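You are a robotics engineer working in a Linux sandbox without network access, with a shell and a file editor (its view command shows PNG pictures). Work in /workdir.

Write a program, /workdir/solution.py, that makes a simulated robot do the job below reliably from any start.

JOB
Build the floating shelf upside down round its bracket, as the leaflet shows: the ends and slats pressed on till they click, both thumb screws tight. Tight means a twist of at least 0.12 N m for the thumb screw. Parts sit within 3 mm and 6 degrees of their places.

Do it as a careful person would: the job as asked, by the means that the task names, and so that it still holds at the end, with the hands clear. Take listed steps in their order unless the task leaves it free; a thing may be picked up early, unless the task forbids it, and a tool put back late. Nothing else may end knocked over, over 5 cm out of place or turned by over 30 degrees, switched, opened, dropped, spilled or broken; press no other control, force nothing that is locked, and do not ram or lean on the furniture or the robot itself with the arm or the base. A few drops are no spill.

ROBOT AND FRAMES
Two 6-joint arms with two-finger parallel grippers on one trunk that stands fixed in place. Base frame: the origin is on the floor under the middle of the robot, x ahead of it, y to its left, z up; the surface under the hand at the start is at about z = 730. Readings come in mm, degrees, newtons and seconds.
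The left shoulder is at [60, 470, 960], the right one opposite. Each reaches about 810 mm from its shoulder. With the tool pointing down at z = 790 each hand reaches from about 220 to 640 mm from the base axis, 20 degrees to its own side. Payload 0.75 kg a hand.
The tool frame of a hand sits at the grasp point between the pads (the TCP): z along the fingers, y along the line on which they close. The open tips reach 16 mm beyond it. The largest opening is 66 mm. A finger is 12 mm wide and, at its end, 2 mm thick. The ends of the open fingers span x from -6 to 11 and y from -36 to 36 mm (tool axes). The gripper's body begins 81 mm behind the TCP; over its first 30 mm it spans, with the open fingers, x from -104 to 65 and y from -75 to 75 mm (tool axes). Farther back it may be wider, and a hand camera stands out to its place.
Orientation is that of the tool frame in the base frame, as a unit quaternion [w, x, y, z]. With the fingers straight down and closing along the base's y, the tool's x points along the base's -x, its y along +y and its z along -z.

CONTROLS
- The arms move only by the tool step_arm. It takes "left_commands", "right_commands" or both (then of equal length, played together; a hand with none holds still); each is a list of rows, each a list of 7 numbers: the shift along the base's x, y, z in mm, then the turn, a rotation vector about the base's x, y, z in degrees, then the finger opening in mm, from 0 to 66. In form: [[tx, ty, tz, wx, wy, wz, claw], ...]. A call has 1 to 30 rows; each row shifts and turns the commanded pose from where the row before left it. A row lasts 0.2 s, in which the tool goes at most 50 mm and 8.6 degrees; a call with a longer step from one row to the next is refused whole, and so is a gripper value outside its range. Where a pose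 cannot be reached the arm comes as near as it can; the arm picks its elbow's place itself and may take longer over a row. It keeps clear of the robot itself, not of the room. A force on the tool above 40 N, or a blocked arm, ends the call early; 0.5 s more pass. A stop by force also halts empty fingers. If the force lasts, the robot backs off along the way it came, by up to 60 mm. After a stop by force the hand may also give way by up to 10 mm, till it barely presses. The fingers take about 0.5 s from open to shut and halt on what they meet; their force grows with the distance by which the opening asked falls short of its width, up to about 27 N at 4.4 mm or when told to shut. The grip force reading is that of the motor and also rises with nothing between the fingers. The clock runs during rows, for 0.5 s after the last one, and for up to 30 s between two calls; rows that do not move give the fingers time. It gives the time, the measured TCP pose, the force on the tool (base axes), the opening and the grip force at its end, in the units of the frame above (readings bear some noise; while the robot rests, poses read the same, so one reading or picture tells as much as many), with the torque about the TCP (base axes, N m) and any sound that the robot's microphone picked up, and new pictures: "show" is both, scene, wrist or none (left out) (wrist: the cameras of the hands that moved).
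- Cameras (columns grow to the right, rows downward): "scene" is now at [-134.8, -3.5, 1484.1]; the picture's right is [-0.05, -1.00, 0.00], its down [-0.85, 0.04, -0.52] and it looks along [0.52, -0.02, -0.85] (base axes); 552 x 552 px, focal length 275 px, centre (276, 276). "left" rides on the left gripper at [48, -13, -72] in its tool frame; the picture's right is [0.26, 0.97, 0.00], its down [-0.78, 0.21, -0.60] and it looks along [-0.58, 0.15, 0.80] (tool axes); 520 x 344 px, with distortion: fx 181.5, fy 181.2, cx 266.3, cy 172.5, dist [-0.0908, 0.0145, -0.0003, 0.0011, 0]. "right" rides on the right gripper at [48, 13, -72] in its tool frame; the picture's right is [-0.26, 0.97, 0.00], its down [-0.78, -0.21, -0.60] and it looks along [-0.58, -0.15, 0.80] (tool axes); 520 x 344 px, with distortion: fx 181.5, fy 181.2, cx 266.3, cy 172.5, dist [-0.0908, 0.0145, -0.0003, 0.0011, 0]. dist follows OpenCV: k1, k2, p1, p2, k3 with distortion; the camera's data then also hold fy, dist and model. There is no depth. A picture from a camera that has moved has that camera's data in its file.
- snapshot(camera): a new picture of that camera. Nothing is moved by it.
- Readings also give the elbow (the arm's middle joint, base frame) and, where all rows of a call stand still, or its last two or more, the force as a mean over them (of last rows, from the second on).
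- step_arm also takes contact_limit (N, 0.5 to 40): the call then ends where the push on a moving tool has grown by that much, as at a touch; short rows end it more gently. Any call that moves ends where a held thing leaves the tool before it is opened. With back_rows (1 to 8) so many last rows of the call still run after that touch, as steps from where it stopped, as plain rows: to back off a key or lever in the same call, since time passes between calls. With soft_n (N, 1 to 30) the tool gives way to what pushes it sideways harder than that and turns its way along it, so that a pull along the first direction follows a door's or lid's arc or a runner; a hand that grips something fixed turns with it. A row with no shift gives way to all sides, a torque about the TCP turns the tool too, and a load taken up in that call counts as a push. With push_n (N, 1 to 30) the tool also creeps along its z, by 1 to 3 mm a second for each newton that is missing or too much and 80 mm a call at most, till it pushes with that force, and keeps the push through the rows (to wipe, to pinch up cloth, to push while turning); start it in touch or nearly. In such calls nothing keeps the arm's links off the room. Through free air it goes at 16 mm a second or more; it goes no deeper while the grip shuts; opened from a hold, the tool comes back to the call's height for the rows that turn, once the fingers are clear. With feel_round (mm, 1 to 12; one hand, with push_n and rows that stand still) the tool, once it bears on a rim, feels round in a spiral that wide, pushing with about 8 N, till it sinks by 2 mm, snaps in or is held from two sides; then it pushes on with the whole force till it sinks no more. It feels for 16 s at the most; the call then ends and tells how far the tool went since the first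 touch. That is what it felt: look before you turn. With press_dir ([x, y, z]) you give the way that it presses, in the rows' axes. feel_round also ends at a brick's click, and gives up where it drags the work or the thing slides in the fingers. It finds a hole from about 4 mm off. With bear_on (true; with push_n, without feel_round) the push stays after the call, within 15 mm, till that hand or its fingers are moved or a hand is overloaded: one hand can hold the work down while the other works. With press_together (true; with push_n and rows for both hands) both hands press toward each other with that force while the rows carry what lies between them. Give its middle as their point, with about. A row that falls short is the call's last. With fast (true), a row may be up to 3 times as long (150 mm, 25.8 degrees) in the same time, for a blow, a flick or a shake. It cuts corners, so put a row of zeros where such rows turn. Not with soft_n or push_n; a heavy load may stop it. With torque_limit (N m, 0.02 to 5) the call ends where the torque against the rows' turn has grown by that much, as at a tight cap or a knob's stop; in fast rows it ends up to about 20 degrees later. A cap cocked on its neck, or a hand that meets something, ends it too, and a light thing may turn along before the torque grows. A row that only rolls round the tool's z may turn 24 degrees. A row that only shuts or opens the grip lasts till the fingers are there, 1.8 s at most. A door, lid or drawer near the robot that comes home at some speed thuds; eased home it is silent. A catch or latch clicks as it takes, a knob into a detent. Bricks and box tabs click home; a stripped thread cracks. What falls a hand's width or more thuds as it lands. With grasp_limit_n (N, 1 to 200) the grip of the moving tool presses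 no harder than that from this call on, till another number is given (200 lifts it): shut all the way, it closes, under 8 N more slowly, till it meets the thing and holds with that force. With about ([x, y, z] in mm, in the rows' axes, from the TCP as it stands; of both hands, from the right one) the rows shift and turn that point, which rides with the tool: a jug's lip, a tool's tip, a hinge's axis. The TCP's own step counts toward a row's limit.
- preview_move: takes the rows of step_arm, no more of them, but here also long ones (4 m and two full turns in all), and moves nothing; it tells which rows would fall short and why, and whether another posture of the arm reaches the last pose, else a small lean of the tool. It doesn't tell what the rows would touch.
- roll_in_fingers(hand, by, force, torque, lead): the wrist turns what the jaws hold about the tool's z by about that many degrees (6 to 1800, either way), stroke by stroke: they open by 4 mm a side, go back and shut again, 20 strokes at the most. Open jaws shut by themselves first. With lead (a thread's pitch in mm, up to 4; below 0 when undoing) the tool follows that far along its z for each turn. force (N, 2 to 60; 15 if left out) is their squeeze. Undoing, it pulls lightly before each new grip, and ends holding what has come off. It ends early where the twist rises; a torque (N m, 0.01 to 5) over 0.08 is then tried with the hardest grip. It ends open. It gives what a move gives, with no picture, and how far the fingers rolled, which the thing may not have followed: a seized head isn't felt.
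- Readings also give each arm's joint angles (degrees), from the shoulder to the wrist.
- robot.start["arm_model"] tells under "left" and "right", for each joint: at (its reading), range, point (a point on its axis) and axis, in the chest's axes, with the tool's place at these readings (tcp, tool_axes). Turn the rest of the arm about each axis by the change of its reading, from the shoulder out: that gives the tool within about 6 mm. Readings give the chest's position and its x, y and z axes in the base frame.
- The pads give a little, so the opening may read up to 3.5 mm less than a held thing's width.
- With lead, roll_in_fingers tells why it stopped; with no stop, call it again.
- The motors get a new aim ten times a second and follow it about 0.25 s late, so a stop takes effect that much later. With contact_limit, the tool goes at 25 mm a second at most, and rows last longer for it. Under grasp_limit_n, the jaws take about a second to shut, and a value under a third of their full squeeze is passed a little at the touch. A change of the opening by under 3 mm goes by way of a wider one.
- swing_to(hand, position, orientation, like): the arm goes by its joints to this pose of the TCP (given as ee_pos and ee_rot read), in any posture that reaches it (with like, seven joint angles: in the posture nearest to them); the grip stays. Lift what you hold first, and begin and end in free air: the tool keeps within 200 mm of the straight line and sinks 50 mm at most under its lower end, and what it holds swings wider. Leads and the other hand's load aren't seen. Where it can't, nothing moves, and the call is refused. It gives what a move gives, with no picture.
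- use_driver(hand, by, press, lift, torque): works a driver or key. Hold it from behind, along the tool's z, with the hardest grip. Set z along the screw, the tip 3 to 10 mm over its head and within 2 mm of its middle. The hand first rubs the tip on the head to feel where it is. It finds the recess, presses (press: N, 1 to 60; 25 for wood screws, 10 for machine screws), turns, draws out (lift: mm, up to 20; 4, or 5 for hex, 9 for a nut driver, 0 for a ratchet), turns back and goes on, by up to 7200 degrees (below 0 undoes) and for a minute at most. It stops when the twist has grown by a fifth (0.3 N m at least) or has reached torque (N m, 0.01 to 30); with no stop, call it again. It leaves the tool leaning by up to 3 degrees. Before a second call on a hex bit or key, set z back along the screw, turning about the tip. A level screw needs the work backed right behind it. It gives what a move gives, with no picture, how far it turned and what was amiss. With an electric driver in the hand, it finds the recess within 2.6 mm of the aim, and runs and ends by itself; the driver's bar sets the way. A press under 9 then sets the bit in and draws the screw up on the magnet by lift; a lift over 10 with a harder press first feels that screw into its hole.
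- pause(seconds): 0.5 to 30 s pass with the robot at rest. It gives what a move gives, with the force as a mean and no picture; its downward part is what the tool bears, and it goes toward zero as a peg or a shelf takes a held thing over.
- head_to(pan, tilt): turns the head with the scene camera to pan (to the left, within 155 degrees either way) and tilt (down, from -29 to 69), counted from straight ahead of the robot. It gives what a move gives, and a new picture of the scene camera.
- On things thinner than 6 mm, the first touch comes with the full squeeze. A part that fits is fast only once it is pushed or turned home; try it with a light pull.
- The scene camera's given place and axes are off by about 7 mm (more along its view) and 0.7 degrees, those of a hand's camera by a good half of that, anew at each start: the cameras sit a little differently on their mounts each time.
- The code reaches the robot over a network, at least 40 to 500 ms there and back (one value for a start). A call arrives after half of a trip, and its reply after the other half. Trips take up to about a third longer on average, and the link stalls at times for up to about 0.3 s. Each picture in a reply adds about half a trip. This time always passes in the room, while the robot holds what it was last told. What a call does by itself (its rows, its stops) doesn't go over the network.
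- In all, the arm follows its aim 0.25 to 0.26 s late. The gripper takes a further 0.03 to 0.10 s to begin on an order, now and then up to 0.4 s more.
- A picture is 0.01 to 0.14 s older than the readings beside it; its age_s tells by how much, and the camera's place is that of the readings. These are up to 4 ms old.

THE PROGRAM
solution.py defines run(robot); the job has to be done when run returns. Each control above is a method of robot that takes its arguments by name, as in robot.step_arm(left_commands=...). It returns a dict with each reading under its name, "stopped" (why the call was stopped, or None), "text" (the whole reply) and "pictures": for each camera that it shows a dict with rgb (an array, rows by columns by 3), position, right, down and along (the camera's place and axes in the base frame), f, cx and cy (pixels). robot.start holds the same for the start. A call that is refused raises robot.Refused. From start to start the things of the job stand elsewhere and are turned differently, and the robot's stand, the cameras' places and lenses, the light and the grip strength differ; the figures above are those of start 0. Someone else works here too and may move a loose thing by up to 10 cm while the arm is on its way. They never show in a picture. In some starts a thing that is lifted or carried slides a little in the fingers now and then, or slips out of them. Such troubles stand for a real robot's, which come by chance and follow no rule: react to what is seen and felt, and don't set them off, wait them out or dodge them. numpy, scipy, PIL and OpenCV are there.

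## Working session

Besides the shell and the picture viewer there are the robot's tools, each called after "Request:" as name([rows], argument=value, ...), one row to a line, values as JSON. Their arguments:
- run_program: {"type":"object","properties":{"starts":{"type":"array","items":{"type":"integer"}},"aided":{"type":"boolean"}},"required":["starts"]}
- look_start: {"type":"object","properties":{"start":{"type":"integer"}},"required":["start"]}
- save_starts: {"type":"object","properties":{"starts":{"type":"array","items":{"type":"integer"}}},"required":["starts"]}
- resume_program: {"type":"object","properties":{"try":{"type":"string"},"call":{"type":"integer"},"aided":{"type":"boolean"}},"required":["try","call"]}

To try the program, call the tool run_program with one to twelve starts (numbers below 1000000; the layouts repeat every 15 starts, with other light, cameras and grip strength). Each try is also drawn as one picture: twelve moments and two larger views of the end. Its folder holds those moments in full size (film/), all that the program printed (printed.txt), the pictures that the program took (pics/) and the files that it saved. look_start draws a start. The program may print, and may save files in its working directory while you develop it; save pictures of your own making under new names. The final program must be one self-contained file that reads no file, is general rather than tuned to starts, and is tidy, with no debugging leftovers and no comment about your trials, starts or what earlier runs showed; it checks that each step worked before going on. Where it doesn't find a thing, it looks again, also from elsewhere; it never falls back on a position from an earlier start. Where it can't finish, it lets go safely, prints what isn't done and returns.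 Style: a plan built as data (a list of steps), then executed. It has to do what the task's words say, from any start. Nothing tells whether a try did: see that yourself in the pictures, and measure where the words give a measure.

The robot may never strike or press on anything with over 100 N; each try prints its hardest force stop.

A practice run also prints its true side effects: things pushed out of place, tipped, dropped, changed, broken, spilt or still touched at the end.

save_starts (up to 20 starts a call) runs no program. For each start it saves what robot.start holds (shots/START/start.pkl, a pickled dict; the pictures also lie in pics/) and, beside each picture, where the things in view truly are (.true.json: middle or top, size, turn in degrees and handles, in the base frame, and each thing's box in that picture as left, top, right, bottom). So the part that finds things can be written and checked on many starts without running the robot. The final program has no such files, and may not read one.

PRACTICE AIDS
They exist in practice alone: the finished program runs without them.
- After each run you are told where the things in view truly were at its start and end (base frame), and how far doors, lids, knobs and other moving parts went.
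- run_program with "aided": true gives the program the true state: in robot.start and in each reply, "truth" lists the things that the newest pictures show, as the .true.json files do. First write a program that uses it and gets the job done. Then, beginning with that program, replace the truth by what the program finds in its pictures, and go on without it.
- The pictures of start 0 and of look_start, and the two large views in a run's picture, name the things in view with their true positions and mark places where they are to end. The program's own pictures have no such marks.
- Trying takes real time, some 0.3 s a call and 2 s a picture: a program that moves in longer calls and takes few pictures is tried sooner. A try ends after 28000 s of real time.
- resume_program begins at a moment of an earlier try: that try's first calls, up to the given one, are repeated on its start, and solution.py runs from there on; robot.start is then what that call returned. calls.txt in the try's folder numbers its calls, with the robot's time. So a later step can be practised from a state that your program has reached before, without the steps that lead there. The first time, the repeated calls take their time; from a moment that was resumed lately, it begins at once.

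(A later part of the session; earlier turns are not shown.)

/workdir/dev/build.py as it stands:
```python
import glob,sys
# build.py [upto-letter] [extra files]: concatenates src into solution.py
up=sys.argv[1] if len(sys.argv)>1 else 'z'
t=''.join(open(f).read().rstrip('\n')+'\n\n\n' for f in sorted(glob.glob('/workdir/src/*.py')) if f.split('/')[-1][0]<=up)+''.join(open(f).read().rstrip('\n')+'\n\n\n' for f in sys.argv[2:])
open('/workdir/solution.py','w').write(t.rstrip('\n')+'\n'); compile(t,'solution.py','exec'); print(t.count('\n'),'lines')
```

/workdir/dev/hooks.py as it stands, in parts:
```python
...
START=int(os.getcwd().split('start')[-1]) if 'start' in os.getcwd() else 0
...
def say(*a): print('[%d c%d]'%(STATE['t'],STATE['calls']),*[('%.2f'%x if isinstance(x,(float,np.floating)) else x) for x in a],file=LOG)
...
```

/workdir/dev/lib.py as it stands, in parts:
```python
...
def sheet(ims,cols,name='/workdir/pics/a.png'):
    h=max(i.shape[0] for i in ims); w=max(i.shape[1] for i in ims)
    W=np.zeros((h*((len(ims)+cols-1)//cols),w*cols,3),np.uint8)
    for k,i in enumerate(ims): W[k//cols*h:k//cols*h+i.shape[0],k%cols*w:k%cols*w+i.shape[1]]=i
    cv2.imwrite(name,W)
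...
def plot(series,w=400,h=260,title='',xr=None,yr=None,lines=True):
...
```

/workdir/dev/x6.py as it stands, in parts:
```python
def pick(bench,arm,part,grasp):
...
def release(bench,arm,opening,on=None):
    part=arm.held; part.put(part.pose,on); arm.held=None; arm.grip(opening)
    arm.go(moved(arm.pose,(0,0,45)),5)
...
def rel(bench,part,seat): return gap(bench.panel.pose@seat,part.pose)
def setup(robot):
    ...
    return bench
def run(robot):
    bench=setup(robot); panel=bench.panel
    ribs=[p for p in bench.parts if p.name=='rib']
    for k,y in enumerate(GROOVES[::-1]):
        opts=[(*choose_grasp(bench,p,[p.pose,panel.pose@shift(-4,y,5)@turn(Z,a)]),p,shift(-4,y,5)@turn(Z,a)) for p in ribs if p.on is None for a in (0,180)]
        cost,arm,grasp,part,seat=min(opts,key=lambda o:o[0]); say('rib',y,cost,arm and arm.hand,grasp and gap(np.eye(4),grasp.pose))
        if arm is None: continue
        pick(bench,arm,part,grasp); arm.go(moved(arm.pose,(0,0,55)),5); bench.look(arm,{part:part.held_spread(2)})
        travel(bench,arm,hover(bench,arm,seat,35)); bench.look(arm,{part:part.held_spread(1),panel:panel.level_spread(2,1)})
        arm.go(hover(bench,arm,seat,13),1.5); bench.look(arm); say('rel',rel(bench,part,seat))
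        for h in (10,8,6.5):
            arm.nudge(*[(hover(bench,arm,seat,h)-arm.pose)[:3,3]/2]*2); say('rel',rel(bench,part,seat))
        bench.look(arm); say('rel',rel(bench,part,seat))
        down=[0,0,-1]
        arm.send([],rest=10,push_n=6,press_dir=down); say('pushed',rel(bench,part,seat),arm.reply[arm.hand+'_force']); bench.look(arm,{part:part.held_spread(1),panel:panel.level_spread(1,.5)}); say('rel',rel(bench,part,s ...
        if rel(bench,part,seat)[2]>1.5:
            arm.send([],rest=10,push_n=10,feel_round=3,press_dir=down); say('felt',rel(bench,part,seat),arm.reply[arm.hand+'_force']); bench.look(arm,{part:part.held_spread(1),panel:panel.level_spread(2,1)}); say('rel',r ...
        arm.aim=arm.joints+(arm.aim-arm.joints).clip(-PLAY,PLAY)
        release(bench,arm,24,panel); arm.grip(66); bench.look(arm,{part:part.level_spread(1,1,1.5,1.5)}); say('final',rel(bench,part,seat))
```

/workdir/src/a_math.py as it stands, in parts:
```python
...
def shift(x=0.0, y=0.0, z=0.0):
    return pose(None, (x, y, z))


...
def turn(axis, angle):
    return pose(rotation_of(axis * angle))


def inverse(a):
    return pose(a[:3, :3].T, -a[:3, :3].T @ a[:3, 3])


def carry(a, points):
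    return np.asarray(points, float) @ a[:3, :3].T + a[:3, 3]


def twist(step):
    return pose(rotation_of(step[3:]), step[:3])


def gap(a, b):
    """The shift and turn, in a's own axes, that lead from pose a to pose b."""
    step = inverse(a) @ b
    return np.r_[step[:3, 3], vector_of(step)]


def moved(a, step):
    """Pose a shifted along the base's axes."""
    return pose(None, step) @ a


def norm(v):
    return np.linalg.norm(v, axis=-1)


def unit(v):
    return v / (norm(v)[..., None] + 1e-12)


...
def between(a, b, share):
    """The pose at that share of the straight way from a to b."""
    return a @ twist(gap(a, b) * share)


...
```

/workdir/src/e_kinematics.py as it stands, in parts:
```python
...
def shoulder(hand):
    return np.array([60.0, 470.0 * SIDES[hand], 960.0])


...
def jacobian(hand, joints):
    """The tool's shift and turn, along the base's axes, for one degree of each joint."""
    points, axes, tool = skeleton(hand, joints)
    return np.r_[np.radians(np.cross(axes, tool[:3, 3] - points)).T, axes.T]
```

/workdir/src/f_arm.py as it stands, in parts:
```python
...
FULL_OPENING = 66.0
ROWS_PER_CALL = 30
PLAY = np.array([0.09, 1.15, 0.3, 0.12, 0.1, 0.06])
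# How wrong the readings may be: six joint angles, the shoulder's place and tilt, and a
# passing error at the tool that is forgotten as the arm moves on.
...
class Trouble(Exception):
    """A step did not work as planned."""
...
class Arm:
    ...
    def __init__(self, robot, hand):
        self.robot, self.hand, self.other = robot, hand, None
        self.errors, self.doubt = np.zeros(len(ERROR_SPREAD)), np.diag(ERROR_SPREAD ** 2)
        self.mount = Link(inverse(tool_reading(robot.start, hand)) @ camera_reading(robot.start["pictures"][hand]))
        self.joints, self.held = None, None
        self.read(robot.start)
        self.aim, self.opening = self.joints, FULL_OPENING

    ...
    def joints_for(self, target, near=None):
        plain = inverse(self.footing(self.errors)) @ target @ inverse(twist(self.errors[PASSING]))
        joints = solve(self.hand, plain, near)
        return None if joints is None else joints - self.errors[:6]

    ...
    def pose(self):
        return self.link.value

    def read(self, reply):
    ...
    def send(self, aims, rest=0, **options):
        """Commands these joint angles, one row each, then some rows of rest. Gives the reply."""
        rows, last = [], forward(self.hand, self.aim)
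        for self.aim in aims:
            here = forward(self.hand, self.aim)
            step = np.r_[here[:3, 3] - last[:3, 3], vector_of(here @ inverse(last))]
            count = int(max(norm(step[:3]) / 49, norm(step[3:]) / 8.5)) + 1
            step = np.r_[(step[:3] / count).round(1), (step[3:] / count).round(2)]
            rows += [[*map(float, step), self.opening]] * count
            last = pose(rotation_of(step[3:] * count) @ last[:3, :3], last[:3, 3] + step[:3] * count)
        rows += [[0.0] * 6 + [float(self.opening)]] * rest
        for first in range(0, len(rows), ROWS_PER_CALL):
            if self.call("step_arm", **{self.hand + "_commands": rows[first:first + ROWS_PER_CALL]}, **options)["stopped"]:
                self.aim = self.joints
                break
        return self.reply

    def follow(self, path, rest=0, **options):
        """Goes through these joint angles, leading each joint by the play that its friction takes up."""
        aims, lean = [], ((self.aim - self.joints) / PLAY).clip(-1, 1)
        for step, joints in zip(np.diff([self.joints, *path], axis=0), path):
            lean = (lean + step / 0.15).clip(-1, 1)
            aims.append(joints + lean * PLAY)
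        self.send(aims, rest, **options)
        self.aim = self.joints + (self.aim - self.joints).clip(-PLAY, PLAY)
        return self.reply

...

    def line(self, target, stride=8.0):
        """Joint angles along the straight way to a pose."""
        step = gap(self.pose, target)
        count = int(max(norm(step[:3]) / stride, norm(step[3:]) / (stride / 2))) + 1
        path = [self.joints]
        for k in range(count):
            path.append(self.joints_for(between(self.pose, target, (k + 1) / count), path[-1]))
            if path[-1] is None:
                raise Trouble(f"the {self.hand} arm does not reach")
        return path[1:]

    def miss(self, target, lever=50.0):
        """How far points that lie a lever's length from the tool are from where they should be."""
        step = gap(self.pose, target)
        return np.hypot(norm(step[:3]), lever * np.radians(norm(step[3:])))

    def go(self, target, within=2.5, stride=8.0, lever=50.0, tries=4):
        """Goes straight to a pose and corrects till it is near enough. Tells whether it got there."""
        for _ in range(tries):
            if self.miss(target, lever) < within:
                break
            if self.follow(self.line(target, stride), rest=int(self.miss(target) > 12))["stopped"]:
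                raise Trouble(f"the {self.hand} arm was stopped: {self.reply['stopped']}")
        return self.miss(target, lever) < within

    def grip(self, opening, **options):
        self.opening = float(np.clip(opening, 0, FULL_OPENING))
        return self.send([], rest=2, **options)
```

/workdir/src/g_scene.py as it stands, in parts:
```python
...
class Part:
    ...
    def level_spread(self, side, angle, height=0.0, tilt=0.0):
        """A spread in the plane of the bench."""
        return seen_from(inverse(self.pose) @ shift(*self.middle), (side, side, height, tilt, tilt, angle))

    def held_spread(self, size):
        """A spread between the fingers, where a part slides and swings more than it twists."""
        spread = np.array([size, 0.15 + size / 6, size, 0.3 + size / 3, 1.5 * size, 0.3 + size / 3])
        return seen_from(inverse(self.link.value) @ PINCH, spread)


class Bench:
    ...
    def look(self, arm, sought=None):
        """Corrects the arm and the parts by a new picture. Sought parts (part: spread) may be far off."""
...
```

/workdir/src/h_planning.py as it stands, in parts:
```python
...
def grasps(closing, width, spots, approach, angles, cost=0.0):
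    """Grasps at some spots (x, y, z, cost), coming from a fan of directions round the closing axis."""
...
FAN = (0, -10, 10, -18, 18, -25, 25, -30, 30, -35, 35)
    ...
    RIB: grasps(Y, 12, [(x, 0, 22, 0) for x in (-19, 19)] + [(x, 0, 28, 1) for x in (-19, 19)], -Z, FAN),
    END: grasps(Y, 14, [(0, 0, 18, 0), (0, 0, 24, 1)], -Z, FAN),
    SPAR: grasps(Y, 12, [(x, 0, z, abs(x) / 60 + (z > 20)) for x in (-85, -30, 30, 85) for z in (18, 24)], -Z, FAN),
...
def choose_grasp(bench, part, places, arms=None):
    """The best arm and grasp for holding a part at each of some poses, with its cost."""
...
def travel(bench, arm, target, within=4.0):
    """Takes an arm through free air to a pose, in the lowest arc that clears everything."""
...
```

```bash
cd /workdir; export OMP_NUM_THREADS=1 OPENBLAS_NUM_THREADS=1; cat > dev/id1.py <<'EOF'
exec(open('/workdir/dev/lib.py').read())
L=pickle.load(open('runs/015_start0/log.pkl','rb')); ims=[]
for tag in (('roll',0),('pitch',0),('roll',1),('pitch',1)):
    E=[e for e in L if e['tag']==tag]; h='right'; k=np.arange(len(E)); j=5 if tag[0]=='roll' else 4
    Q=np.array([e['q'] for e in E]); Q-=Q[0]; C=np.array([e['c'] for e in E]); C-=C[0]
    ims.append(plot([(k,Q[:,i]-C[:,i]) for i in (5,4,3,2)],title=str(tag)+' q-c blue5 red4 green3 mag2',w=760,h=330))
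sheet(ims,2)
for s in (1,2):
    L=pickle.load(open(f'runs/015_start{s}/log.pkl','rb')); e0=L[0]
    for e in L:
        r=e['r']
        if e['tag'] in('down','j1+','j1-') and s==1 or s==2: print(e['tag'],(e['c']-e0['c']).round(2),(e['q']-e0['q']).round(2),(np.array(r['right_ee_pos'])-e0['r']['right_ee_pos']).round(1),np.round(r.get('right_mean force',r['right_force']),1),r['right_ft_torque'],(r['stopped'] or '')[:30])
EOF
python dev/id1.py | sed 's/  */ /g'
```

```text
down [0. 0. 0. 0. 0. 0.] [0. 0. 0. 0. 0. 0.] [0. 0. 0.] [ 0.2 -0.1 2.8] [-0.08, 0.15, -0.03] 
down [-0. 0.27 0.01 0. -0.28 -0. ] [-0.01 0.12 -0.06 -0.05 -0.16 0.01] [ 0.6 0.2 -0.8] [1.3 1.7 2.8] [-0.08, 0.14, -0.04] 
down [-0. 0.55 0.02 0. -0.56 -0. ] [ 0.01 0.66 0.07 -0.07 -0.58 0.04] [-0.3 -0.5 -6.2] [-2.1 -2.3 2.6] [-0.1, 0.14, -0.03] 
down [-0. 0.83 0.02 0. -0.84 -0. ] [-0.03 0.81 0.11 0. -0.93 -0.04] [ 0.1 -0.3 -7.8] [-0.9 -0.6 2.6] [-0.05, 0.16, -0.03] 
down [-0. 1.11 0.01 0. -1.12 -0. ] [-0.04 1.17 0.09 -0.07 -1.11 -0.01] [ 0. -0.8 -10.9] [-2.6 -2.8 2.8] [-0.07, 0.11, 0.03] 
down [-0. 1.39 0.01 0. -1.39 -0. ] [-0.03 1.37 0.12 -0.07 -1.34 -0. ] [ -0.1 -0.8 -12.8] [-2.2 -2.1 2.5] [-0.09, 0.12, -0.04] 
down [-0. 1.67 -0. 0. -1.67 -0. ] [-0.04 1.6 0.19 -0.05 -1.9 -0.06] [ 0.4 -0.3 -15.2] [0.4 0.6 2.5] [-0.06, 0.11, 0.0] 
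down [-0. 1.96 -0.02 0. -1.94 -0. ] [-0.09 2.01 0.15 -0.07 -2.01 0.05] [ 0.2 -1.2 -18.7] [-1.9 -1.6 2.7] [-0.14, 0.15, -0.03] 
down [-0. 2.25 -0.04 0. -2.21 -0. ] [-0.14 2.22 0.19 -0.01 -2.15 -0.04] [ 0.1 -1.8 -20.7] [-4.7 -4.3 4.8] [-0.07, 0.07, -0.01] 
down [-0. 2.54 -0.06 0. -2.47 -0. ] [-0.17 2.25 0.13 0.06 -2.27 -0.1 ] [ 0.6 -1.3 -20.7] [-4. -4.2 10. ] [-0.14, 0.19, 0.0] 
j1+ [-0. 2.94 -0.06 0. -2.47 -0. ] [-0.13 2.27 0.11 -0.05 -2.48 -0. ] [ 1.1 -0.7 -20.8] [-2.9 -2.2 14. ] [0.07, -0.1, 0.02] 
j1+ [-0. 3.34 -0.06 0. -2.47 -0. ] [-0.13 2.3 0.06 -0.05 -2.47 -0. ] [ 1.2 -0.6 -20.9] [-1.8 -1.6 17. ] [-0.2, 0.2, 0.04] 
j1+ [-0. 3.74 -0.06 0. -2.47 -0. ] [-0.13 2.3 0.06 -0.05 -2.47 -0. ] [ 1.2 -0.6 -20.9] [-4.4 -4.5 17.1] [-0.02, 0.1, -0.06] 
j1+ [-0. 4.14 -0.06 0. -2.47 -0. ] [-0.08 2.32 0.03 -0.17 -2.41 0.11] [ 1.1 -0.6 -20.9] [-4.6 -4.7 20.2] [0.13, -0.07, 0.0] 
j1+ [-0. 4.54 -0.06 0. -2.47 -0. ] [-0.12 2.26 0.17 -0.1 -2.64 0.03] [ 1.3 -0.6 -21. ] [ 0.2 -0.1 26.6] [-0.15, 0.22, 0.0] 
j1+ [-0. 4.94 -0.06 0. -2.47 -0. ] [-0.09 2.22 0.27 -0.15 -2.81 0.09] [ 1.3 -0.5 -21.1] [-4.3 -4.7 28.3] [-0.2, 0.11, 0.04] 
j1+ [-0. 5.34 -0.06 0. -2.47 -0. ] [-0.11 2.28 0.14 -0.1 -2.63 0.04] [ 1.3 -0.5 -21.1] [-8.1 -8. 27.6] [0.05, -0.11, 0.04] 
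j1+ [-0. 5.74 -0.06 0. -2.47 -0. ] [-0.12 2.3 0.11 -0.1 -2.62 0.03] [ 1.4 -0.5 -21.1] [-5.4 -5.5 32.1] [-0.24, 0.22, 0.0] 
j1+ [-0. 6.14 -0.06 0. -2.47 -0. ] [-0.11 2.32 0.09 -0.1 -2.62 0.04] [ 1.4 -0.4 -21.2] [ -9.5 -10.9 32.6] [0.06, -0.05, 0.0] 
j1+ [-0. 6.54 -0.06 0. -2.47 -0. ] [-0.13 2.38 -0.04 -0.05 -2.45 -0. ] [ 1.4 -0.4 -21.2] [-10.4 -11.1 34.4] [0.02, -0.09, 0.05] 
j1- [ 0.16 0.94 -0.18 -0.15 -1.87 0.09] [ 0.43 2.59 -0.62 -0.49 -1.79 0.43] [ -0.8 2.6 -20.5] [ 3.8 4.3 -0.7] [-0.09, 0.13, -0.04] 
j1- [ 0.16 0.44 -0.18 -0.15 -1.87 0.09] [ 0.38 2.56 -0.58 -0.54 -1.9 0.26] [ -0.2 2.4 -20.4] [ 5.6 5.7 -1.6] [-0.04, 0.15, 0.0] 
j1- [ 0.16 -0.06 -0.18 -0.15 -1.87 0.09] [ 0.34 2.46 -0.4 -0.29 -2.08 0.24] [ -0.6 2.5 -20.3] [ 7. 7.5 -3.5] [-0.15, 0.02, 0.04] 
j1- [ 0.16 -0.56 -0.18 -0.15 -1.87 0.09] [ 0.36 2.28 -0.26 -0.35 -2.14 0.28] [ -0.6 2.5 -19.3] [ 4.7 4.9 -4.3] [0.08, -0.05, -0.04] 
j1- [ 0.16 -1.06 -0.18 -0.15 -1.87 0.09] [ 0.38 1.8 -0.27 -0.37 -2.26 0.32] [ 0.8 4.2 -14.9] [ 4.2 3.8 -3.9] [-0.09, 0.13, -0.03] 
j1- [ 0.16 -1.56 -0.18 -0.15 -1.87 0.09] [ 0.42 1.48 -0.4 -0.42 -1.92 0.38] [ 1.2 4.8 -11.5] [ 1.2 0.8 -4.5] [0.1, -0.06, 0.0] 
j1- [ 0.16 -2.06 -0.18 -0.15 -1.87 0.09] [ 0.35 0.98 -0.54 -0.31 -1.95 0.26] [ 3.2 6.5 -6.4] [ 2.7 2.9 -4.2] [0.11, -0.11, -0.02] 
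j1- [ 0.16 -2.56 -0.18 -0.15 -1.87 0.09] [ 0.39 0.31 -0.49 -0.38 -2.05 0.28] [ 4.7 8.2 -0.5] [ 5.8 5.7 -4.2] [-0.08, 0.11, 0.03] 
j1- [ 0.16 -3.06 -0.18 -0.15 -1.87 0.09] [ 0.43 -0.14 -0.57 -0.47 -1.98 0.37] [5.8 9.5 4. ] [ 4. 4.1 -4.1] [-0.11, 0.15, 0.03] 
j1- [ 0.16 -3.56 -0.18 -0.15 -1.87 0.09] [ 0.4 -0.79 -0.41 -0.37 -2.16 0.28] [ 6.9 10.7 9.2] [ 4.4 4.4 -4. ] [-0.09, 0.1, -0.01] 
j1- [ 0.16 -4.06 -0.18 -0.15 -1.87 0.09] [ 0.4 -1.2 -0.51 -0.4 -2. 0.3 ] [ 7.9 11.6 13.4] [ 4.2 4.2 -4. ] [-0.11, 0.13, 0.0] 
j1- [ 0.16 -4.56 -0.18 -0.15 -1.87 0.09] [ 0.38 -1.7 -0.55 -0.35 -2.24 0.26] [ 9.6 13.4 18.2] [ 5.2 5.4 -3.6] [0.0, 0.01, 0.0] 
j1- [ 0.16 -5.06 -0.18 -0.15 -1.87 0.09] [ 0.44 -1.83 -0.76 -0.48 -1.86 0.38] [ 9.7 13.7 20.3] [ 2.7 2.2 -4.3] [0.16, -0.05, -0.01] 
j1- [ 0.16 -5.56 -0.18 -0.15 -1.87 0.09] [ 0.44 -2.53 -0.68 -0.49 -1.85 0.38] [10.8 14.7 26.4] [ 4.5 5. -3.8] [-0.13, 0.15, 0.0] 
j1- [ 0.16 -6.06 -0.18 -0.15 -1.87 0.09] [ 0.4 -2.85 -0.9 -0.4 -1.72 0.3 ] [12. 15.9 30.4] [ 2.5 2.3 -3.8] [0.0, 0.04, -0.04] 
j1- [ 0.16 -6.56 -0.18 -0.15 -1.87 0.09] [ 0.44 -3.54 -0.89 -0.48 -1.76 0.34] [13.2 17.4 36.8] [ 4.6 4.3 -3.4] [-0.11, 0.12, 0.04] 
j1- [ 0.16 -7.06 -0.18 -0.15 -1.87 0.09] [ 0.37 -3.84 -1.11 -0.38 -1.65 0.22] [14.6 18.3 40.7] [ 3.6 3.8 -3.5] [-0.12, 0.12, 0.0] 
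j1- [ 0.16 -7.56 -0.18 -0.15 -1.87 0.09] [ 0.43 -4.48 -0.92 -0.38 -2.07 0.23] [15.6 20.1 45.9] [ 7.6 7.6 -2.7] [-0.12, 0.11, -0.01] 
down [0. 0. 0. 0. 0. 0.] [0. 0. 0. 0. 0. 0.] [0. 0. 0.] [ 0.5 -0. 3.2] [-0.15, 0.19, 0.04] 
down [-0. 0.33 -0.02 0.14 -0.31 -0.16] [ 0.04 0.25 0.2 -0.14 -1. -0.08] [ 1. 0.2 -2. ] [2. 0.6 3. ] [-0.1, 0.2, 0.06] 
down [-0. 0.67 -0.04 0.29 -0.61 -0.32] [-0.02 0.74 0.18 0.19 -1.23 -0.45] [ 0.6 -0.4 -6. ] [ 0.5 -0.2 3.2] [-0.15, 0.24, 0.05] 
down [-0. 1. -0.07 0.44 -0.91 -0.48] [ 0.03 0.95 0.2 0.26 -1.46 -0.49] [ 0.3 -0.2 -7.7] [1. 0.9 3. ] [-0.1, 0.2, 0.07] 
down [-0. 1.34 -0.1 0.6 -1.22 -0.64] [ 0.03 1.29 0.38 0.58 -1.96 -0.93] [ -0.4 -0.6 -11. ] [-0.4 -0.6 2.9] [-0.08, 0.2, 0.02] 
down [-0. 1.68 -0.14 0.76 -1.51 -0.81] [ 0.09 1.61 0.35 0.29 -2.26 -0.54] [ -0.4 -0.6 -13.4] [-0.5 -1. 3.2] [-0.11, 0.21, 0.06] 
down [-0. 2.02 -0.18 0.92 -1.81 -0.98] [ 0.03 1.92 0.23 0.76 -2.32 -0.97] [ -0.4 -0.6 -15.5] [-0.3 -0.9 3. ] [-0.09, 0.17, 0.1] 
down [-0. 2.37 -0.22 1.08 -2.1 -1.16] [ 0.13 2.31 0.4 0.54 -3. -0.65] [ -0.9 -0.7 -19. ] [-0.8 -1. 3.2] [-0.14, 0.21, 0.06] 
down [-0. 2.71 -0.27 1.25 -2.39 -1.34] [ 0.08 2.48 0.28 1.08 -3.05 -1.32] [ -0.6 -0.3 -19.8] [-2.1 -1.2 5.2] [-0.16, 0.26, 0.07] 
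down [-0. 3.06 -0.32 1.43 -2.68 -1.52] [ 0.09 2.51 0.25 1.06 -3.17 -1.31] [ -0.2 -0.1 -19.8] [-4.4 -3. 8. ] [-0.21, 0.27, 0.04] 
j1+ [-0. 3.46 -0.32 1.43 -2.68 -1.52] [ 0.09 2.56 0.3 1.44 -3.37 -1.66] [ -0.2 0.3 -20.1] [-7.2 -5.4 12.6] [-0.15, 0.13, 0.02] 
j1+ [-0. 3.86 -0.32 1.43 -2.68 -1.52] [ 0.15 2.6 0.19 0.92 -3.33 -1.03] [ 0.1 0.5 -20.1] [-7.9 -5.7 14.3] [0.12, -0.09, -0.09] 
j1+ [-0. 4.26 -0.32 1.43 -2.68 -1.52] [ 0.1 2.61 0.26 1.37 -3.51 -1.49] [ 0.3 0.5 -20.2] [-7.9 -6. 19.4] [-0.24, 0.31, 0.03] 
j1+ [-0. 4.66 -0.32 1.43 -2.68 -1.52] [ 0.11 2.67 0.18 1.27 -3.62 -1.3 ] [ 0.9 0.8 -20.2] [-11.3 -8.4 21.4] [-0.02, 0.01, -0.08] 
j1+ [-0. 5.06 -0.32 1.43 -2.68 -1.52] [ 0.02 2.71 0.14 1.96 -3.58 -2.35] [ 1. 0.9 -20.3] [-8.1 -7.4 24.1] [-0.21, 0.27, 0.06] 
j1+ [-0. 5.46 -0.32 1.43 -2.68 -1.52] [ 0.1 2.72 0.09 1.31 -3.57 -1.44] [ 1.1 1. -20.3] [-11.6 -9.8 27.8] [0.0, 0.02, -0.03] 
j1+ [-0. 5.86 -0.32 1.43 -2.68 -1.52] [ 0.08 2.74 0.06 1.33 -3.55 -1.48] [ 1.3 0.9 -20.3] [-11.2 -9.5 31.3] [-0.32, 0.45, 0.06] 
j1+ [-0. 6.26 -0.32 1.43 -2.68 -1.52] [ 0.12 2.78 -0.05 1.12 -3.52 -1.04] [ 1.6 1.3 -20.2] [-13.8 -11.2 31.3] [-0.02, 0.06, -0.08] 
j1+ [-0.12 1.84 -0.16 2.73 -3.74 -1.73] [-0.03 2.79 -0.05 2.6 -3.72 -1.75] [ 2.2 1.9 -19.8] [-10.6 -9.1 36. ] [-0.13, 0.22, 0.07] stopped in row 5 (right hand):
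j1+ [-0.12 2.24 -0.16 2.73 -3.74 -1.73] [ 0.18 2.76 0.02 1.2 -3.94 -0.82] [ 2.1 2.1 -19.8] [1.4 0.7 4.6] [-0.09, 0.29, -0.03] 
j0 [ 0.03 2.24 -0.16 2.73 -3.74 -1.73] [ 0.1 2.76 0.02 2.01 -3.9 -2.12] [ 2. 2.3 -19.7] [-3.6 -2.8 3. ] [0.06, -0.23, -0.01] 
j0 [ 0.18 2.24 -0.16 2.73 -3.74 -1.73] [ 0.15 2.78 -0.08 1.49 -3.73 -1.5 ] [ 2. 2.3 -19.7] [-1.5 -2.2 1.6] [0.12, -0.24, -0.08] 
j0 [ 0.33 2.24 -0.16 2.73 -3.74 -1.73] [ 0.28 2.79 -0.09 1.22 -3.75 -0.97] [ 1.5 3. -19.8] [-2.1 -3.4 2.2] [0.08, -0.2, -0.02] 
j0 [ 0.18 2.24 -0.16 2.73 -3.74 -1.73] [ 0.27 2.78 -0.08 1.65 -3.74 -1.47] [ 1.3 3.3 -19.7] [-3.9 -2.6 1.6] [0.07, -0.19, 0.01] 
j0 [ 0.03 2.24 -0.16 2.73 -3.74 -1.73] [ 0.24 2.83 -0.2 1.82 -3.54 -1.9 ] [ 1.3 3.4 -19.8] [-1.1 -0.4 1.5] [0.01, -0.03, 0.03] 
j0 [-0.12 2.24 -0.16 2.73 -3.74 -1.73] [ 0.22 2.83 -0.21 1.84 -3.53 -1.93] [ 1.4 3.3 -19.8] [0.5 1.4 1.7] [0.03, -0.06, 0.03] 
j0 [-0.27 2.24 -0.16 2.73 -3.74 -1.73] [ 0.18 2.83 -0.16 1.74 -3.7 -1.64] [ 1.9 2.9 -19.8] [0.8 1.7 3.3] [-0.06, 0.26, 0.02] 
j0 [-0.42 2.24 -0.16 2.73 -3.74 -1.73] [ 0.21 2.81 -0.08 1.49 -3.86 -1.55] [ 2. 2.8 -19.8] [-3. 0.4 3.3] [0.13, -0.15, 0.02] 
j0 [-0.57 2.24 -0.16 2.73 -3.74 -1.73] [-0.1 2.85 -0.17 1.99 -3.58 -1.91] [ 3. 1. -20.] [-2.3 0.8 2.2] [0.1, -0.19, -0.05] 
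j0 [-0.42 2.24 -0.16 2.73 -3.74 -1.73] [-0.13 2.86 -0.2 1.96 -3.54 -1.86] [ 3.2 0.8 -20. ] [-1.7 -0.4 2.1] [0.05, -0.03, -0.05] 
j0 [-0.27 2.24 -0.16 2.73 -3.74 -1.73] [-0.1 2.83 -0.1 1.91 -3.75 -1.71] [ 3.2 0.8 -20. ] [0. 0.4 2.2] [0.05, -0.02, -0.03] 
j0 [-0.12 2.24 -0.16 2.73 -3.74 -1.73] [-0.07 2.83 -0.13 1.73 -3.69 -1.88] [ 3.1 0.9 -20. ] [2.7 1.4 2.9] [-0.13, 0.23, 0.03] 
j2 [-0.12 2.24 0.14 2.73 -3.74 -1.73] [-0.06 2.83 -0.11 1.67 -3.72 -1.71] [ 3.1 0.9 -20. ] [3.7 1.2 4. ] [-0.13, 0.17, 0.04] 
j2 [-0.12 2.24 0.44 2.73 -3.74 -1.73] [-0. 2.76 0.14 1.56 -4.16 -1.38] [ 2.9 0.9 -20. ] [3. 2. 4.8] [0.15, -0.24, -0.06] 
j2 [-0.12 2.24 0.74 2.73 -3.74 -1.73] [ 0. 2.73 0.2 1.57 -4.19 -1.39] [ 2.7 0.8 -20. ] [8.1 4.6 5. ] [-0.1, 0.14, 0.05] 
j2 [-0.12 2.24 0.44 2.73 -3.74 -1.73] [ 0.04 2.7 0.23 1.22 -4.18 -1.14] [ 2.5 0.7 -20. ] [1.8 0.7 3.5] [0.14, -0.25, -0.06] 
j2 [-0.12 2.24 0.14 2.73 -3.74 -1.73] [ 0.02 2.67 0.25 1.54 -4.18 -1.35] [ 2.5 0.8 -19.7] [3.4 1. 3.5] [-0.12, 0.21, 0.1] 
j2 [-0.12 2.24 -0.16 2.73 -3.74 -1.73] [ 0. 2.69 0.12 1.45 -3.94 -1.21] [ 2.6 0.8 -19.6] [-4.2 -3.4 2.4] [0.13, -0.2, -0.08] 
j2 [-0.12 2.24 -0.46 2.73 -3.74 -1.73] [ 0.04 2.74 -0.22 1.26 -3.45 -0.96] [ 2.8 1.5 -19.1] [-5.6 -4.5 2. ] [0.13, -0.19, -0.05] 
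j2 [-0.12 2.24 -0.76 2.73 -3.74 -1.73] [ 0.09 2.76 -0.4 2.1 -3.49 -2.16] [ 3.2 3.5 -18.1] [-5.7 -3.3 2.3] [0.01, -0.14, 0.0] 
j2 [-0.12 2.24 -1.06 2.73 -3.74 -1.73] [ 0.07 2.75 -0.43 1.75 -3.95 -1.43] [ 5. 3.7 -17.3] [-3.9 -3.2 2.2] [-0.03, 0.19, 0.03] 
j2 [-0.12 2.24 -0.76 2.73 -3.74 -1.73] [ 0.06 2.79 -0.49 1.44 -3.94 -1.21] [ 5.4 3.5 -17.4] [-1.3 -1.6 2.1] [-0.08, 0.2, 0.01] 
j2 [-0.12 2.24 -0.46 2.73 -3.74 -1.73] [ 0.09 2.82 -0.55 1.35 -3.78 -1.05] [ 5.1 3.6 -17.6] [0.1 0.4 1.6] [-0.05, -0.07, 0.06] 
j2 [-0.12 2.24 -0.16 2.73 -3.74 -1.73] [ 0.03 2.79 -0.19 2.08 -3.98 -1.89] [ 3.7 2.7 -18.8] [2.3 1.7 1.6] [-0.15, 0.22, 0.09] 
j3 [-0.12 2.24 -0.16 3.03 -3.74 -1.73] [ 0.08 2.81 -0.2 1.62 -3.89 -1.32] [ 3.4 2.5 -19.1] [0.5 0.4 1. ] [0.04, -0.11, 0.0] 
j3 [-0.12 2.24 -0.16 3.33 -3.74 -1.73] [ 0.11 2.84 -0.15 1.62 -3.97 -1.3 ] [ 3.1 2.6 -19.5] [0.6 0.6 0.8] [0.04, -0.14, 0.0] 
j3 [-0.12 2.24 -0.16 3.63 -3.74 -1.73] [ 0.17 2.86 -0.12 2.32 -3.97 -1.34] [ 2.2 3.5 -19.8] [1.3 0.6 0.7] [0.12, -0.2, -0.07] 
j3 [-0.12 2.24 -0.16 3.33 -3.74 -1.73] [ 0.15 2.86 -0.12 2.41 -3.95 -1.54] [ 2.2 3.4 -19.8] [1. 0.8 2.3] [-0.03, -0.02, 0.01] 
j3 [-0.12 2.24 -0.16 3.03 -3.74 -1.73] [ 0.23 2.87 -0.2 1.6 -3.83 -1.36] [ 2.2 3.4 -19.8] [1. 1.3 3.5] [0.01, 0.1, 0.01] 
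j3 [-0.12 2.24 -0.16 2.73 -3.74 -1.73] [ 0.23 2.87 -0.19 1.72 -3.84 -1.62] [ 2.1 3.5 -19.8] [0.7 0.9 2.9] [-0.02, 0.07, 0.01] 
j3 [-0.12 2.24 -0.16 2.43 -3.74 -1.73] [ 0.22 2.86 -0.17 1.74 -3.85 -1.65] [ 2.1 3.4 -19.8] [3.1 3. 2.5] [-0.01, 0.04, -0.02] 
j3 [-0.12 2.24 -0.16 2.13 -3.74 -1.73] [ 0.32 2.84 -0.13 0.89 -3.95 -1.33] [ 2.1 3.3 -19.8] [-0.4 1.5 3.5] [0.04, 0.06, -0.03] 
j3 [-0.12 2.24 -0.16 1.83 -3.74 -1.73] [ 0.32 2.84 -0.13 0.89 -3.95 -1.33] [ 2.1 3.3 -19.8] [-0.5 1. 2.9] [0.05, 0.06, -0.03] 
j3 [-0.12 2.24 -0.16 2.13 -3.74 -1.73] [ 0.33 2.83 -0.11 0.88 -3.96 -1.33] [ 2. 3.3 -19.8] [-0.3 0.9 2.9] [0.01, 0.02, -0.02] 
j3 [-0.12 2.24 -0.16 2.43 -3.74 -1.73] [ 0.3 2.83 -0.1 0.99 -3.99 -1.03] [ 2.1 3.2 -19.8] [0.7 0.9 2.9] [0.02, 0.02, -0.05] 
j3 [-0.12 2.24 -0.16 2.73 -3.74 -1.73] [ 0.31 2.84 -0.11 0.97 -3.98 -1. ] [ 2.1 3.3 -19.8] [0.6 0.7 2.6] [0.05, 0.02, -0.06] 
j4 [-0.12 2.24 -0.16 2.73 -3.44 -1.73] [ 0.26 2.82 -0.05 1.42 -4.02 -1.46] [ 2. 3.2 -19.8] [4.1 3.2 2.4] [-0.1, 0.15, 0.03] 
j4 [-0.12 2.24 -0.16 2.73 -3.14 -1.73] [ 0.05 2.78 0.02 2.82 -3.81 -2.89] [ 1.6 2.5 -19.9] [0.5 1.4 2.5] [0.11, -0.27, -0.01] 
j4 [-0.12 2.24 -0.16 2.73 -2.84 -1.73] [ 0.04 2.79 -0.13 2.35 -3.32 -2.39] [ 1.2 2. -20. ] [0.7 0.7 3.6] [0.13, -0.22, -0.05] 
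j4 [-0.12 2.24 -0.16 2.73 -3.14 -1.73] [ 0.05 2.73 -0.12 2.03 -3.14 -2.19] [ 0.9 1.6 -19.8] [-0.4 -0.2 3.1] [0.14, -0.23, -0.07] 
j4 [-0.12 2.24 -0.16 2.73 -3.44 -1.73] [ 0.18 2.71 -0.04 0.91 -3.36 -0.61] [ 1. 1.5 -19.9] [1.1 0.4 6.3] [-0.12, 0.32, -0.03] 
j4 [-0.12 2.24 -0.16 2.73 -3.74 -1.73] [ 0.2 2.72 -0.06 0.89 -3.36 -0.58] [ 1. 1.6 -19.9] [-2. -1.4 4.4] [-0.04, 0.13, -0.03] 
j4 [-0.12 2.24 -0.16 2.73 -4.04 -1.73] [ 0.18 2.76 -0.07 1.63 -4.22 -1.41] [ 3.2 3.2 -18.9] [2.5 1.6 1.3] [-0.15, 0.22, 0.06] 
j4 [-0.12 2.24 -0.16 2.73 -4.34 -1.73] [ 0.15 2.8 -0.11 1.68 -4.1 -1.47] [ 3.1 3. -19.2] [-0.8 -0.5 1.7] [-0.02, 0.05, -0.01] 
j4 [-0.12 2.24 -0.16 2.73 -4.64 -1.73] [ 0.16 2.83 -0.17 1.34 -4.05 -1.27] [ 3.3 2.9 -19.3] [-3.2 -2.1 1.5] [0.05, -0.04, 0.01] 
j4 [-0.12 2.24 -0.16 2.73 -4.34 -1.73] [ 0.19 2.75 0.02 1.01 -4.27 -0.97] [ 3.1 2.4 -19.3] [0.4 0.7 1.6] [-0.09, 0.12, 0.08] 
j4 [-0.12 2.24 -0.16 2.73 -4.04 -1.73] [ 0.14 2.8 -0.01 1.46 -4.17 -1.4 ] [ 2.9 2.4 -19.6] [-1.5 -0.4 1.3] [0.06, -0.2, 0.01] 
j4 [-0.12 2.24 -0.16 2.73 -3.74 -1.73] [ 0.14 2.79 0.03 1.48 -4.2 -1.43] [ 2.8 2.3 -19.7] [3.5 2.2 2.3] [-0.09, 0.14, 0.05] 
j1- [-0.12 1.74 -0.16 2.73 -3.74 -1.73] [ 0.14 2.84 -0.18 1.82 -3.81 -1.8 ] [ 2.5 2.9 -19.6] [0.8 0.3 0.3] [-0.04, 0.04, 0.06] 
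j1- [-0.12 1.24 -0.16 2.73 -3.74 -1.73] [ 0.13 2.82 -0.1 1.87 -3.86 -1.85] [ 2.3 2.7 -19.7] [ 2.7 2.3 -1.8] [-0.08, 0.02, -0.01] 
j1- [-0.12 0.74 -0.16 2.73 -3.74 -1.73] [ 0.08 2.79 -0.08 2.47 -3.84 -2.7 ] [ 2.2 2.8 -19.5] [ 3.6 2.5 -3. ] [-0.1, 0.15, 0.04] 
j1- [-0.12 0.24 -0.16 2.73 -3.74 -1.73] [ 0.12 2.74 -0. 1.79 -3.76 -1.64] [ 1.8 2.2 -19.6] [ 2.5 1.7 -4.5] [-0.09, 0.2, 0.06] 
j1- [-0.12 -0.26 -0.16 2.73 -3.74 -1.73] [ 0.07 2.33 -0.09 1.54 -3.74 -1.5 ] [ 3.8 2.7 -15.5] [ 3.9 2.3 -4.5] [-0.11, 0.25, 0.03] 
j1- [-0.12 -0.76 -0.16 2.73 -3.74 -1.73] [ 0.16 1.85 -0.03 1.04 -3.7 -0.83] [ 4.4 3.6 -11.5] [ 0.9 1.1 -4.9] [0.09, -0.18, -0.01] 
j1- [-0.12 -1.26 -0.16 2.73 -3.74 -1.73] [ 0.12 1.27 -0.06 1.08 -3.69 -0.98] [ 6.4 4.6 -5.9] [ 4.4 2.5 -4.2] [-0.05, 0.12, -0.02] 
j1- [-0.12 -1.76 -0.16 2.73 -3.74 -1.73] [ 0.12 0.84 -0.07 1.61 -3.5 -1.57] [ 6.8 5.7 -2.1] [ 0.7 0.9 -4.5] [0.0, -0.08, 0.01] 
j1- [-0.12 -2.26 -0.16 2.73 -3.74 -1.73] [ 0.13 0.3 -0.12 1.19 -3.5 -1.22] [8.6 6.6 3.2] [ 2.6 1.7 -4.5] [0.03, 0.0, -0.02] 
j1- [-0.12 -2.76 -0.16 2.73 -3.74 -1.73] [ 0.14 -0.19 -0.2 0.82 -3.41 -0.91] [10.2 7.4 8. ] [ 2.7 1.8 -4.2] [-0.07, 0.02, 0.02] 
j1- [-0.12 -3.26 -0.16 2.73 -3.74 -1.73] [ 0.16 -0.56 -0.16 0.57 -3.55 -0.71] [11.3 8. 11.5] [ 2.1 0.8 -4.2] [-0.06, 0.09, 0.01] 
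j1- [-0.12 -3.76 -0.16 2.73 -3.74 -1.73] [ 0.11 -1.18 -0.16 1.54 -3.66 -1.52] [12.9 9.8 17.7] [ 3.7 2.9 -3.9] [-0.12, 0.1, 0.04] 
j1- [-0.12 -4.26 -0.16 2.73 -3.74 -1.73] [ 0.14 -1.56 -0.28 1.2 -3.53 -1.22] [14.1 10.6 21.7] [ 2.8 2.1 -4.3] [-0.07, 0.05, 0.02] 
j1- [-0.12 -4.76 -0.16 2.73 -3.74 -1.73] [ 0.17 -2.04 -0.23 0.92 -3.72 -1.03] [15.4 11.4 26.2] [ 4.1 2.3 -4.1] [-0.01, 0.08, -0.02] 
j1- [-0.12 -5.26 -0.16 2.73 -3.74 -1.73] [ 0.2 -2.38 -0.35 0.59 -3.28 -0.66] [15.5 11.8 29.3] [-0.3 0.1 -5. ] [0.06, -0.2, -0.04] 
j1- [-0.12 -5.76 -0.16 2.73 -3.74 -1.73] [ 0.12 -2.86 -0.37 2.24 -3.37 -2.37] [16.6 13.7 34.5] [ 3. 2.4 -3.9] [-0.12, 0.18, 0.05] 
j1- [-0.12 -6.26 -0.16 2.73 -3.74 -1.73] [ 0.16 -3.38 -0.44 0.43 -3.27 -0.36] [18.4 13.2 39.3] [ 1.4 1.1 -4.4] [0.03, 0.03, -0.03] 
j1- [-0.12 -6.76 -0.16 2.73 -3.74 -1.73] [ 0.19 -3.82 -0.47 1.07 -3.55 -0.87] [19.8 15.1 44.4] [ 2.8 2.4 -3.6] [0.0, 0.0, 0.03] 
```

View /workdir/pics/a.png

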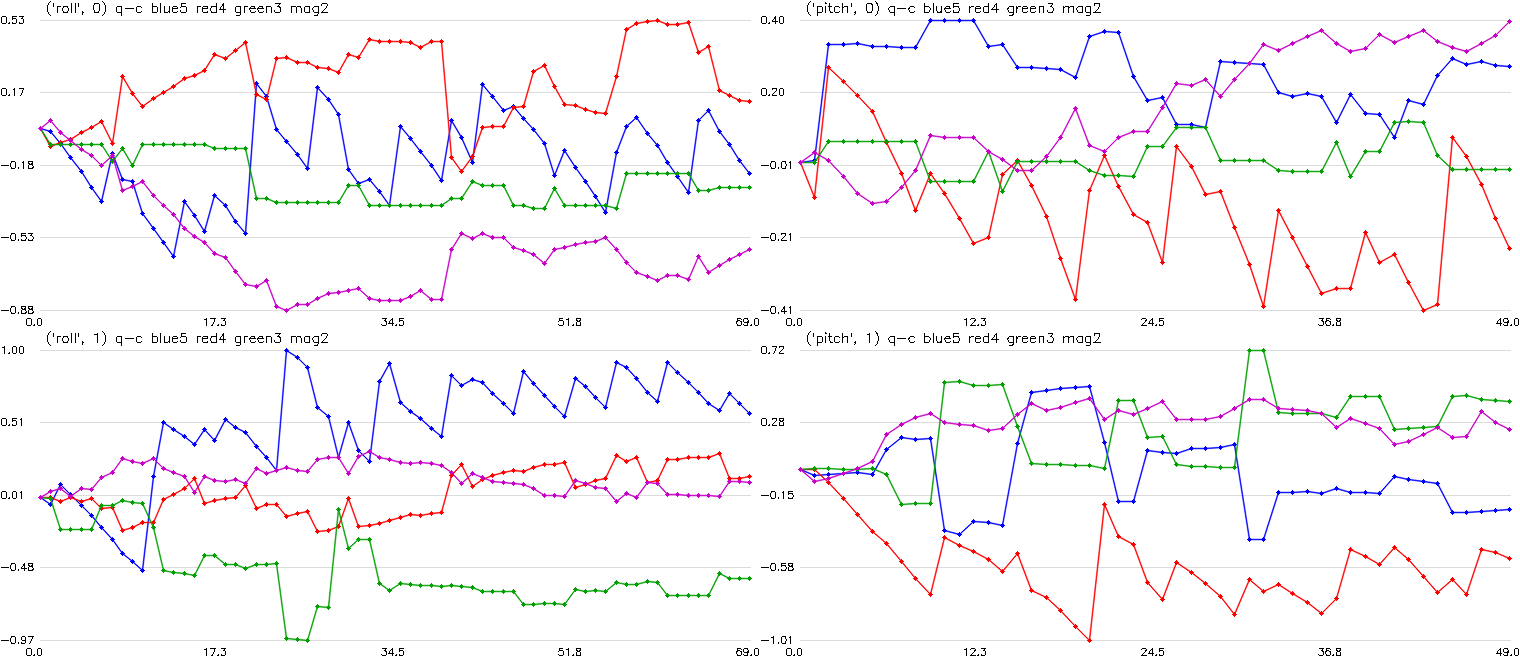

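```bash
cd /workdir
python - <<'EOF'
import re
p='/workdir/src/f_arm.py'; s=open(p).read()
s=s.replace('''PLAY = np.array([0.09, 1.15, 0.3, 0.12, 0.1, 0.06])
''','''PLAY = np.array([0.09, 1.1, 0.3, 0.12, 0.1, 0.06])
STIFFNESS = np.array([3000, 3900, 6000, 2700, 2700, 2000])
''')
old=s[s.index('    def follow('):s.index('    def line(')]
new='''    def follow(self, path, rest=0, push=None, **options):
        """Goes through these joint angles, leading each joint by the play that its friction takes up.

        With push, a force and a torque about the tool, the joints' springs are wound up to give it.
        """
        aims, lean = [], ((self.aim - self.wound - self.joints) / PLAY).clip(-1, 1)
        self.wound = np.zeros(6)
        if push is not None:
            self.wound = jacobian(self.hand, path[-1]).T @ (push * np.repeat([np.degrees(1), 1], 3)) / STIFFNESS
        for step, joints in zip(np.diff([self.joints, *path], axis=0), path):
            lean = (lean + step / 0.15).clip(-1, 1)
            lean[1] = 1 if self.wound[1] > 0 else lean[1]
            aims.append(joints + lean * PLAY + self.wound)
        self.send(aims, rest, **options)
        if push is None:
            self.aim = self.joints + (self.aim - self.joints).clip(-PLAY, PLAY)
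        return self.reply

    def through(self, tools, **options):
        """Goes through some poses, one row for each."""
        path = [self.joints]
        for tool in tools:
            path.append(self.joints_for(tool, path[-1]))
            if path[-1] is None:
                raise Trouble(f"the {self.hand} arm does not reach")
        if self.follow(path[1:], **options)["stopped"]:
            raise Trouble(f"the {self.hand} arm was stopped: {self.reply['stopped']}")

'''
s=s.replace(old,new)
old=s[s.index('    def line('):s.index('    def miss(')]
new='''    def glide(self, target, stride=8.0, **options):
        """Goes straight to a pose, by about a stride's length in each row."""
        step = gap(self.pose, target)
        count = int(max(norm(step[:3]) / stride, norm(step[3:]) / (stride / 2))) + 1
        self.through([between(self.pose, target, (k + 1) / count) for k in range(count)], **options)

'''
s=s.replace(old,new)
s=s.replace('''            if self.follow(self.line(target, stride), rest=int(self.miss(target) > 12))["stopped"]:
                raise Trouble(f"the {self.hand} arm was stopped: {self.reply['stopped']}")
''','''            self.glide(target, stride, rest=int(self.miss(target) > 12))
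''')
s=s.replace("self.aim, self.opening = self.joints, FULL_OPENING","self.aim, self.wound, self.opening = self.joints, np.zeros(6), FULL_OPENING")
s=s.replace('''                self.aim = self.joints
                break''','''                self.aim, self.wound = self.joints, np.zeros(6)
                break''')
open(p,'w').write(s)
p='/workdir/src/h_planning.py'; s=open(p).read()
s=s.replace("END: grasps(Y, 14, [(0, 0, 18, 0), (0, 0, 24, 1)], -Z, FAN),","END: grasps(Y, 14, [(x, 0, z, z > 20) for x in (-22, 22) for z in (18, 24)], -Z, FAN),")
open(p,'w').write(s)
s=open('/workdir/dev/x6.py').read()
open('/workdir/dev/common.py','w').write(s[:s.index('def run(')])
EOF
cat > dev/x9.py <<'EOF'
def load(arm,force,point): return np.r_[force,np.cross(point-arm.pose[:3,3],force)]
def insert(bench,arm,seat,first,tilt,back,err,force=3,amp=2.5,home=10,sweep=5):
    part=arm.held; panel=bench.panel
    S=lambda: panel.pose@seat@twist(err)
    out=unit((S()[:3,3]-shoulder(arm.hand))*(1,1,0)); side=np.cross(Z,out)
    sg=np.sign(out@S()[:3,:3])
    def at(r,t,z,k):
        return moved(S(),out*r+side*t+Z*z)@twist(np.r_[0,0,0,-sg[1]*tilt[1]*k,sg[0]*tilt[0]*k,0])
    tool=lambda P: P@inverse(part.link.value)
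    def now():
        d=part.pose[:3,3]-S()[:3,3]; return np.r_[d@out,d@side,d[2],gap(S(),part.pose)[3:]*(-sg[1],sg[0],1)]
    low=-carry(twist(np.r_[0,0,0,tilt[1],tilt[0],0]),part.shape.corners)[:,2].min()
    travel(bench,arm,tool(at(-back-9,0,first+low+32,1)),6); bench.look(arm,{part:part.held_spread(1),panel:panel.level_spread(1.5,1)})
    for h in (16,8,2.5):
        arm.glide(tool(at(-back-h*.25,0,first+low+h,1)),4); h!=2.5 and bench.look(arm)
    say('start',now())
    n=6; F=-Z*force
    for k in range(n):
        z=now()[2]; r=-back+sweep*k/n
        arm.through([tool(at(r+sweep/n*(i+1)/8,amp*np.sin((i+1)*np.pi/4)*(k>0),z,1)) for i in range(8 if k else 3)],push=load(arm,F,part.pose[:3,3])); say(' sweep',now(),arm.reply[arm.hand+'_force'])
        if now()[2]<first+low-2.2 and k: break
    for kk in (.66,.33,0,0,0):
        r,_,z=now()[:3]
        arm.through([tool(at(r+.8*(i+1)/4,amp*np.sin((i+1)*np.pi/2),z,kk)) for i in range(4)],push=load(arm,F*1.5,part.pose[:3,3])); say(' level',now(),arm.reply[arm.hand+'_force'])
        if kk==0 and now()[2]<.8: break
    bench.look(arm,{part:part.held_spread(1),panel:panel.level_spread(1.5,1)}); say('seen',gap(panel.pose@seat,part.pose))
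    arm.through([arm.pose]*4,push=load(arm,-Z*home,part.pose[:3,3])); say(' home',now(),arm.reply[arm.hand+'_force'])
    arm.through([arm.pose]*2,push=load(arm,-Z*1,part.pose[:3,3]))
    bench.look(arm,{part:part.held_spread(1),panel:panel.level_spread(1,1)}); say('RESULT',err,gap(panel.pose@seat,part.pose))
def run(robot):
    bench=setup(robot); panel=bench.panel; rng=np.random.default_rng(START)
    name,seat0,first,tilt=[('rib',shift(-4,60,5),5,(3,3)),('end',shift(-4,163,10),6,(2,1))][START>=30]
    opts=[(*choose_grasp(bench,p,[p.pose,panel.pose@seat0@turn(Z,a)]),p,seat0@turn(Z,a)) for p in bench.parts if p.name==name for a in (0,180)]
    cost,arm,grasp,part,seat=min(opts,key=lambda o:o[0]); say(name,cost,arm and arm.hand,grasp and gap(np.eye(4),grasp.pose))
    pick(bench,arm,part,grasp); arm.go(moved(arm.pose,(0,0,55)),5); bench.look(arm,{part:part.held_spread(2)})
    for k in range(6 if name=='rib' else 1):
        insert(bench,arm,seat,first,tilt,2.2,rng.normal(size=6)*[.6,.6,.5,.5,.5,.4]*(name=='rib'),home=10 if name=='rib' else 20)
        if name=='rib': arm.glide(moved(arm.pose,(0,0,25)),4); bench.look(arm,{part:part.held_spread(1),panel:panel.level_spread(2,1)})
    if name=='end': release(bench,arm,24,panel); arm.grip(66); bench.look(arm,{part:part.level_spread(1,1,1.5,1.5)}); say('final',rel(bench,part,seat))
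EOF
python dev/build.py h dev/hooks.py dev/common.py dev/x9.py
```

```text
1060 lines
```

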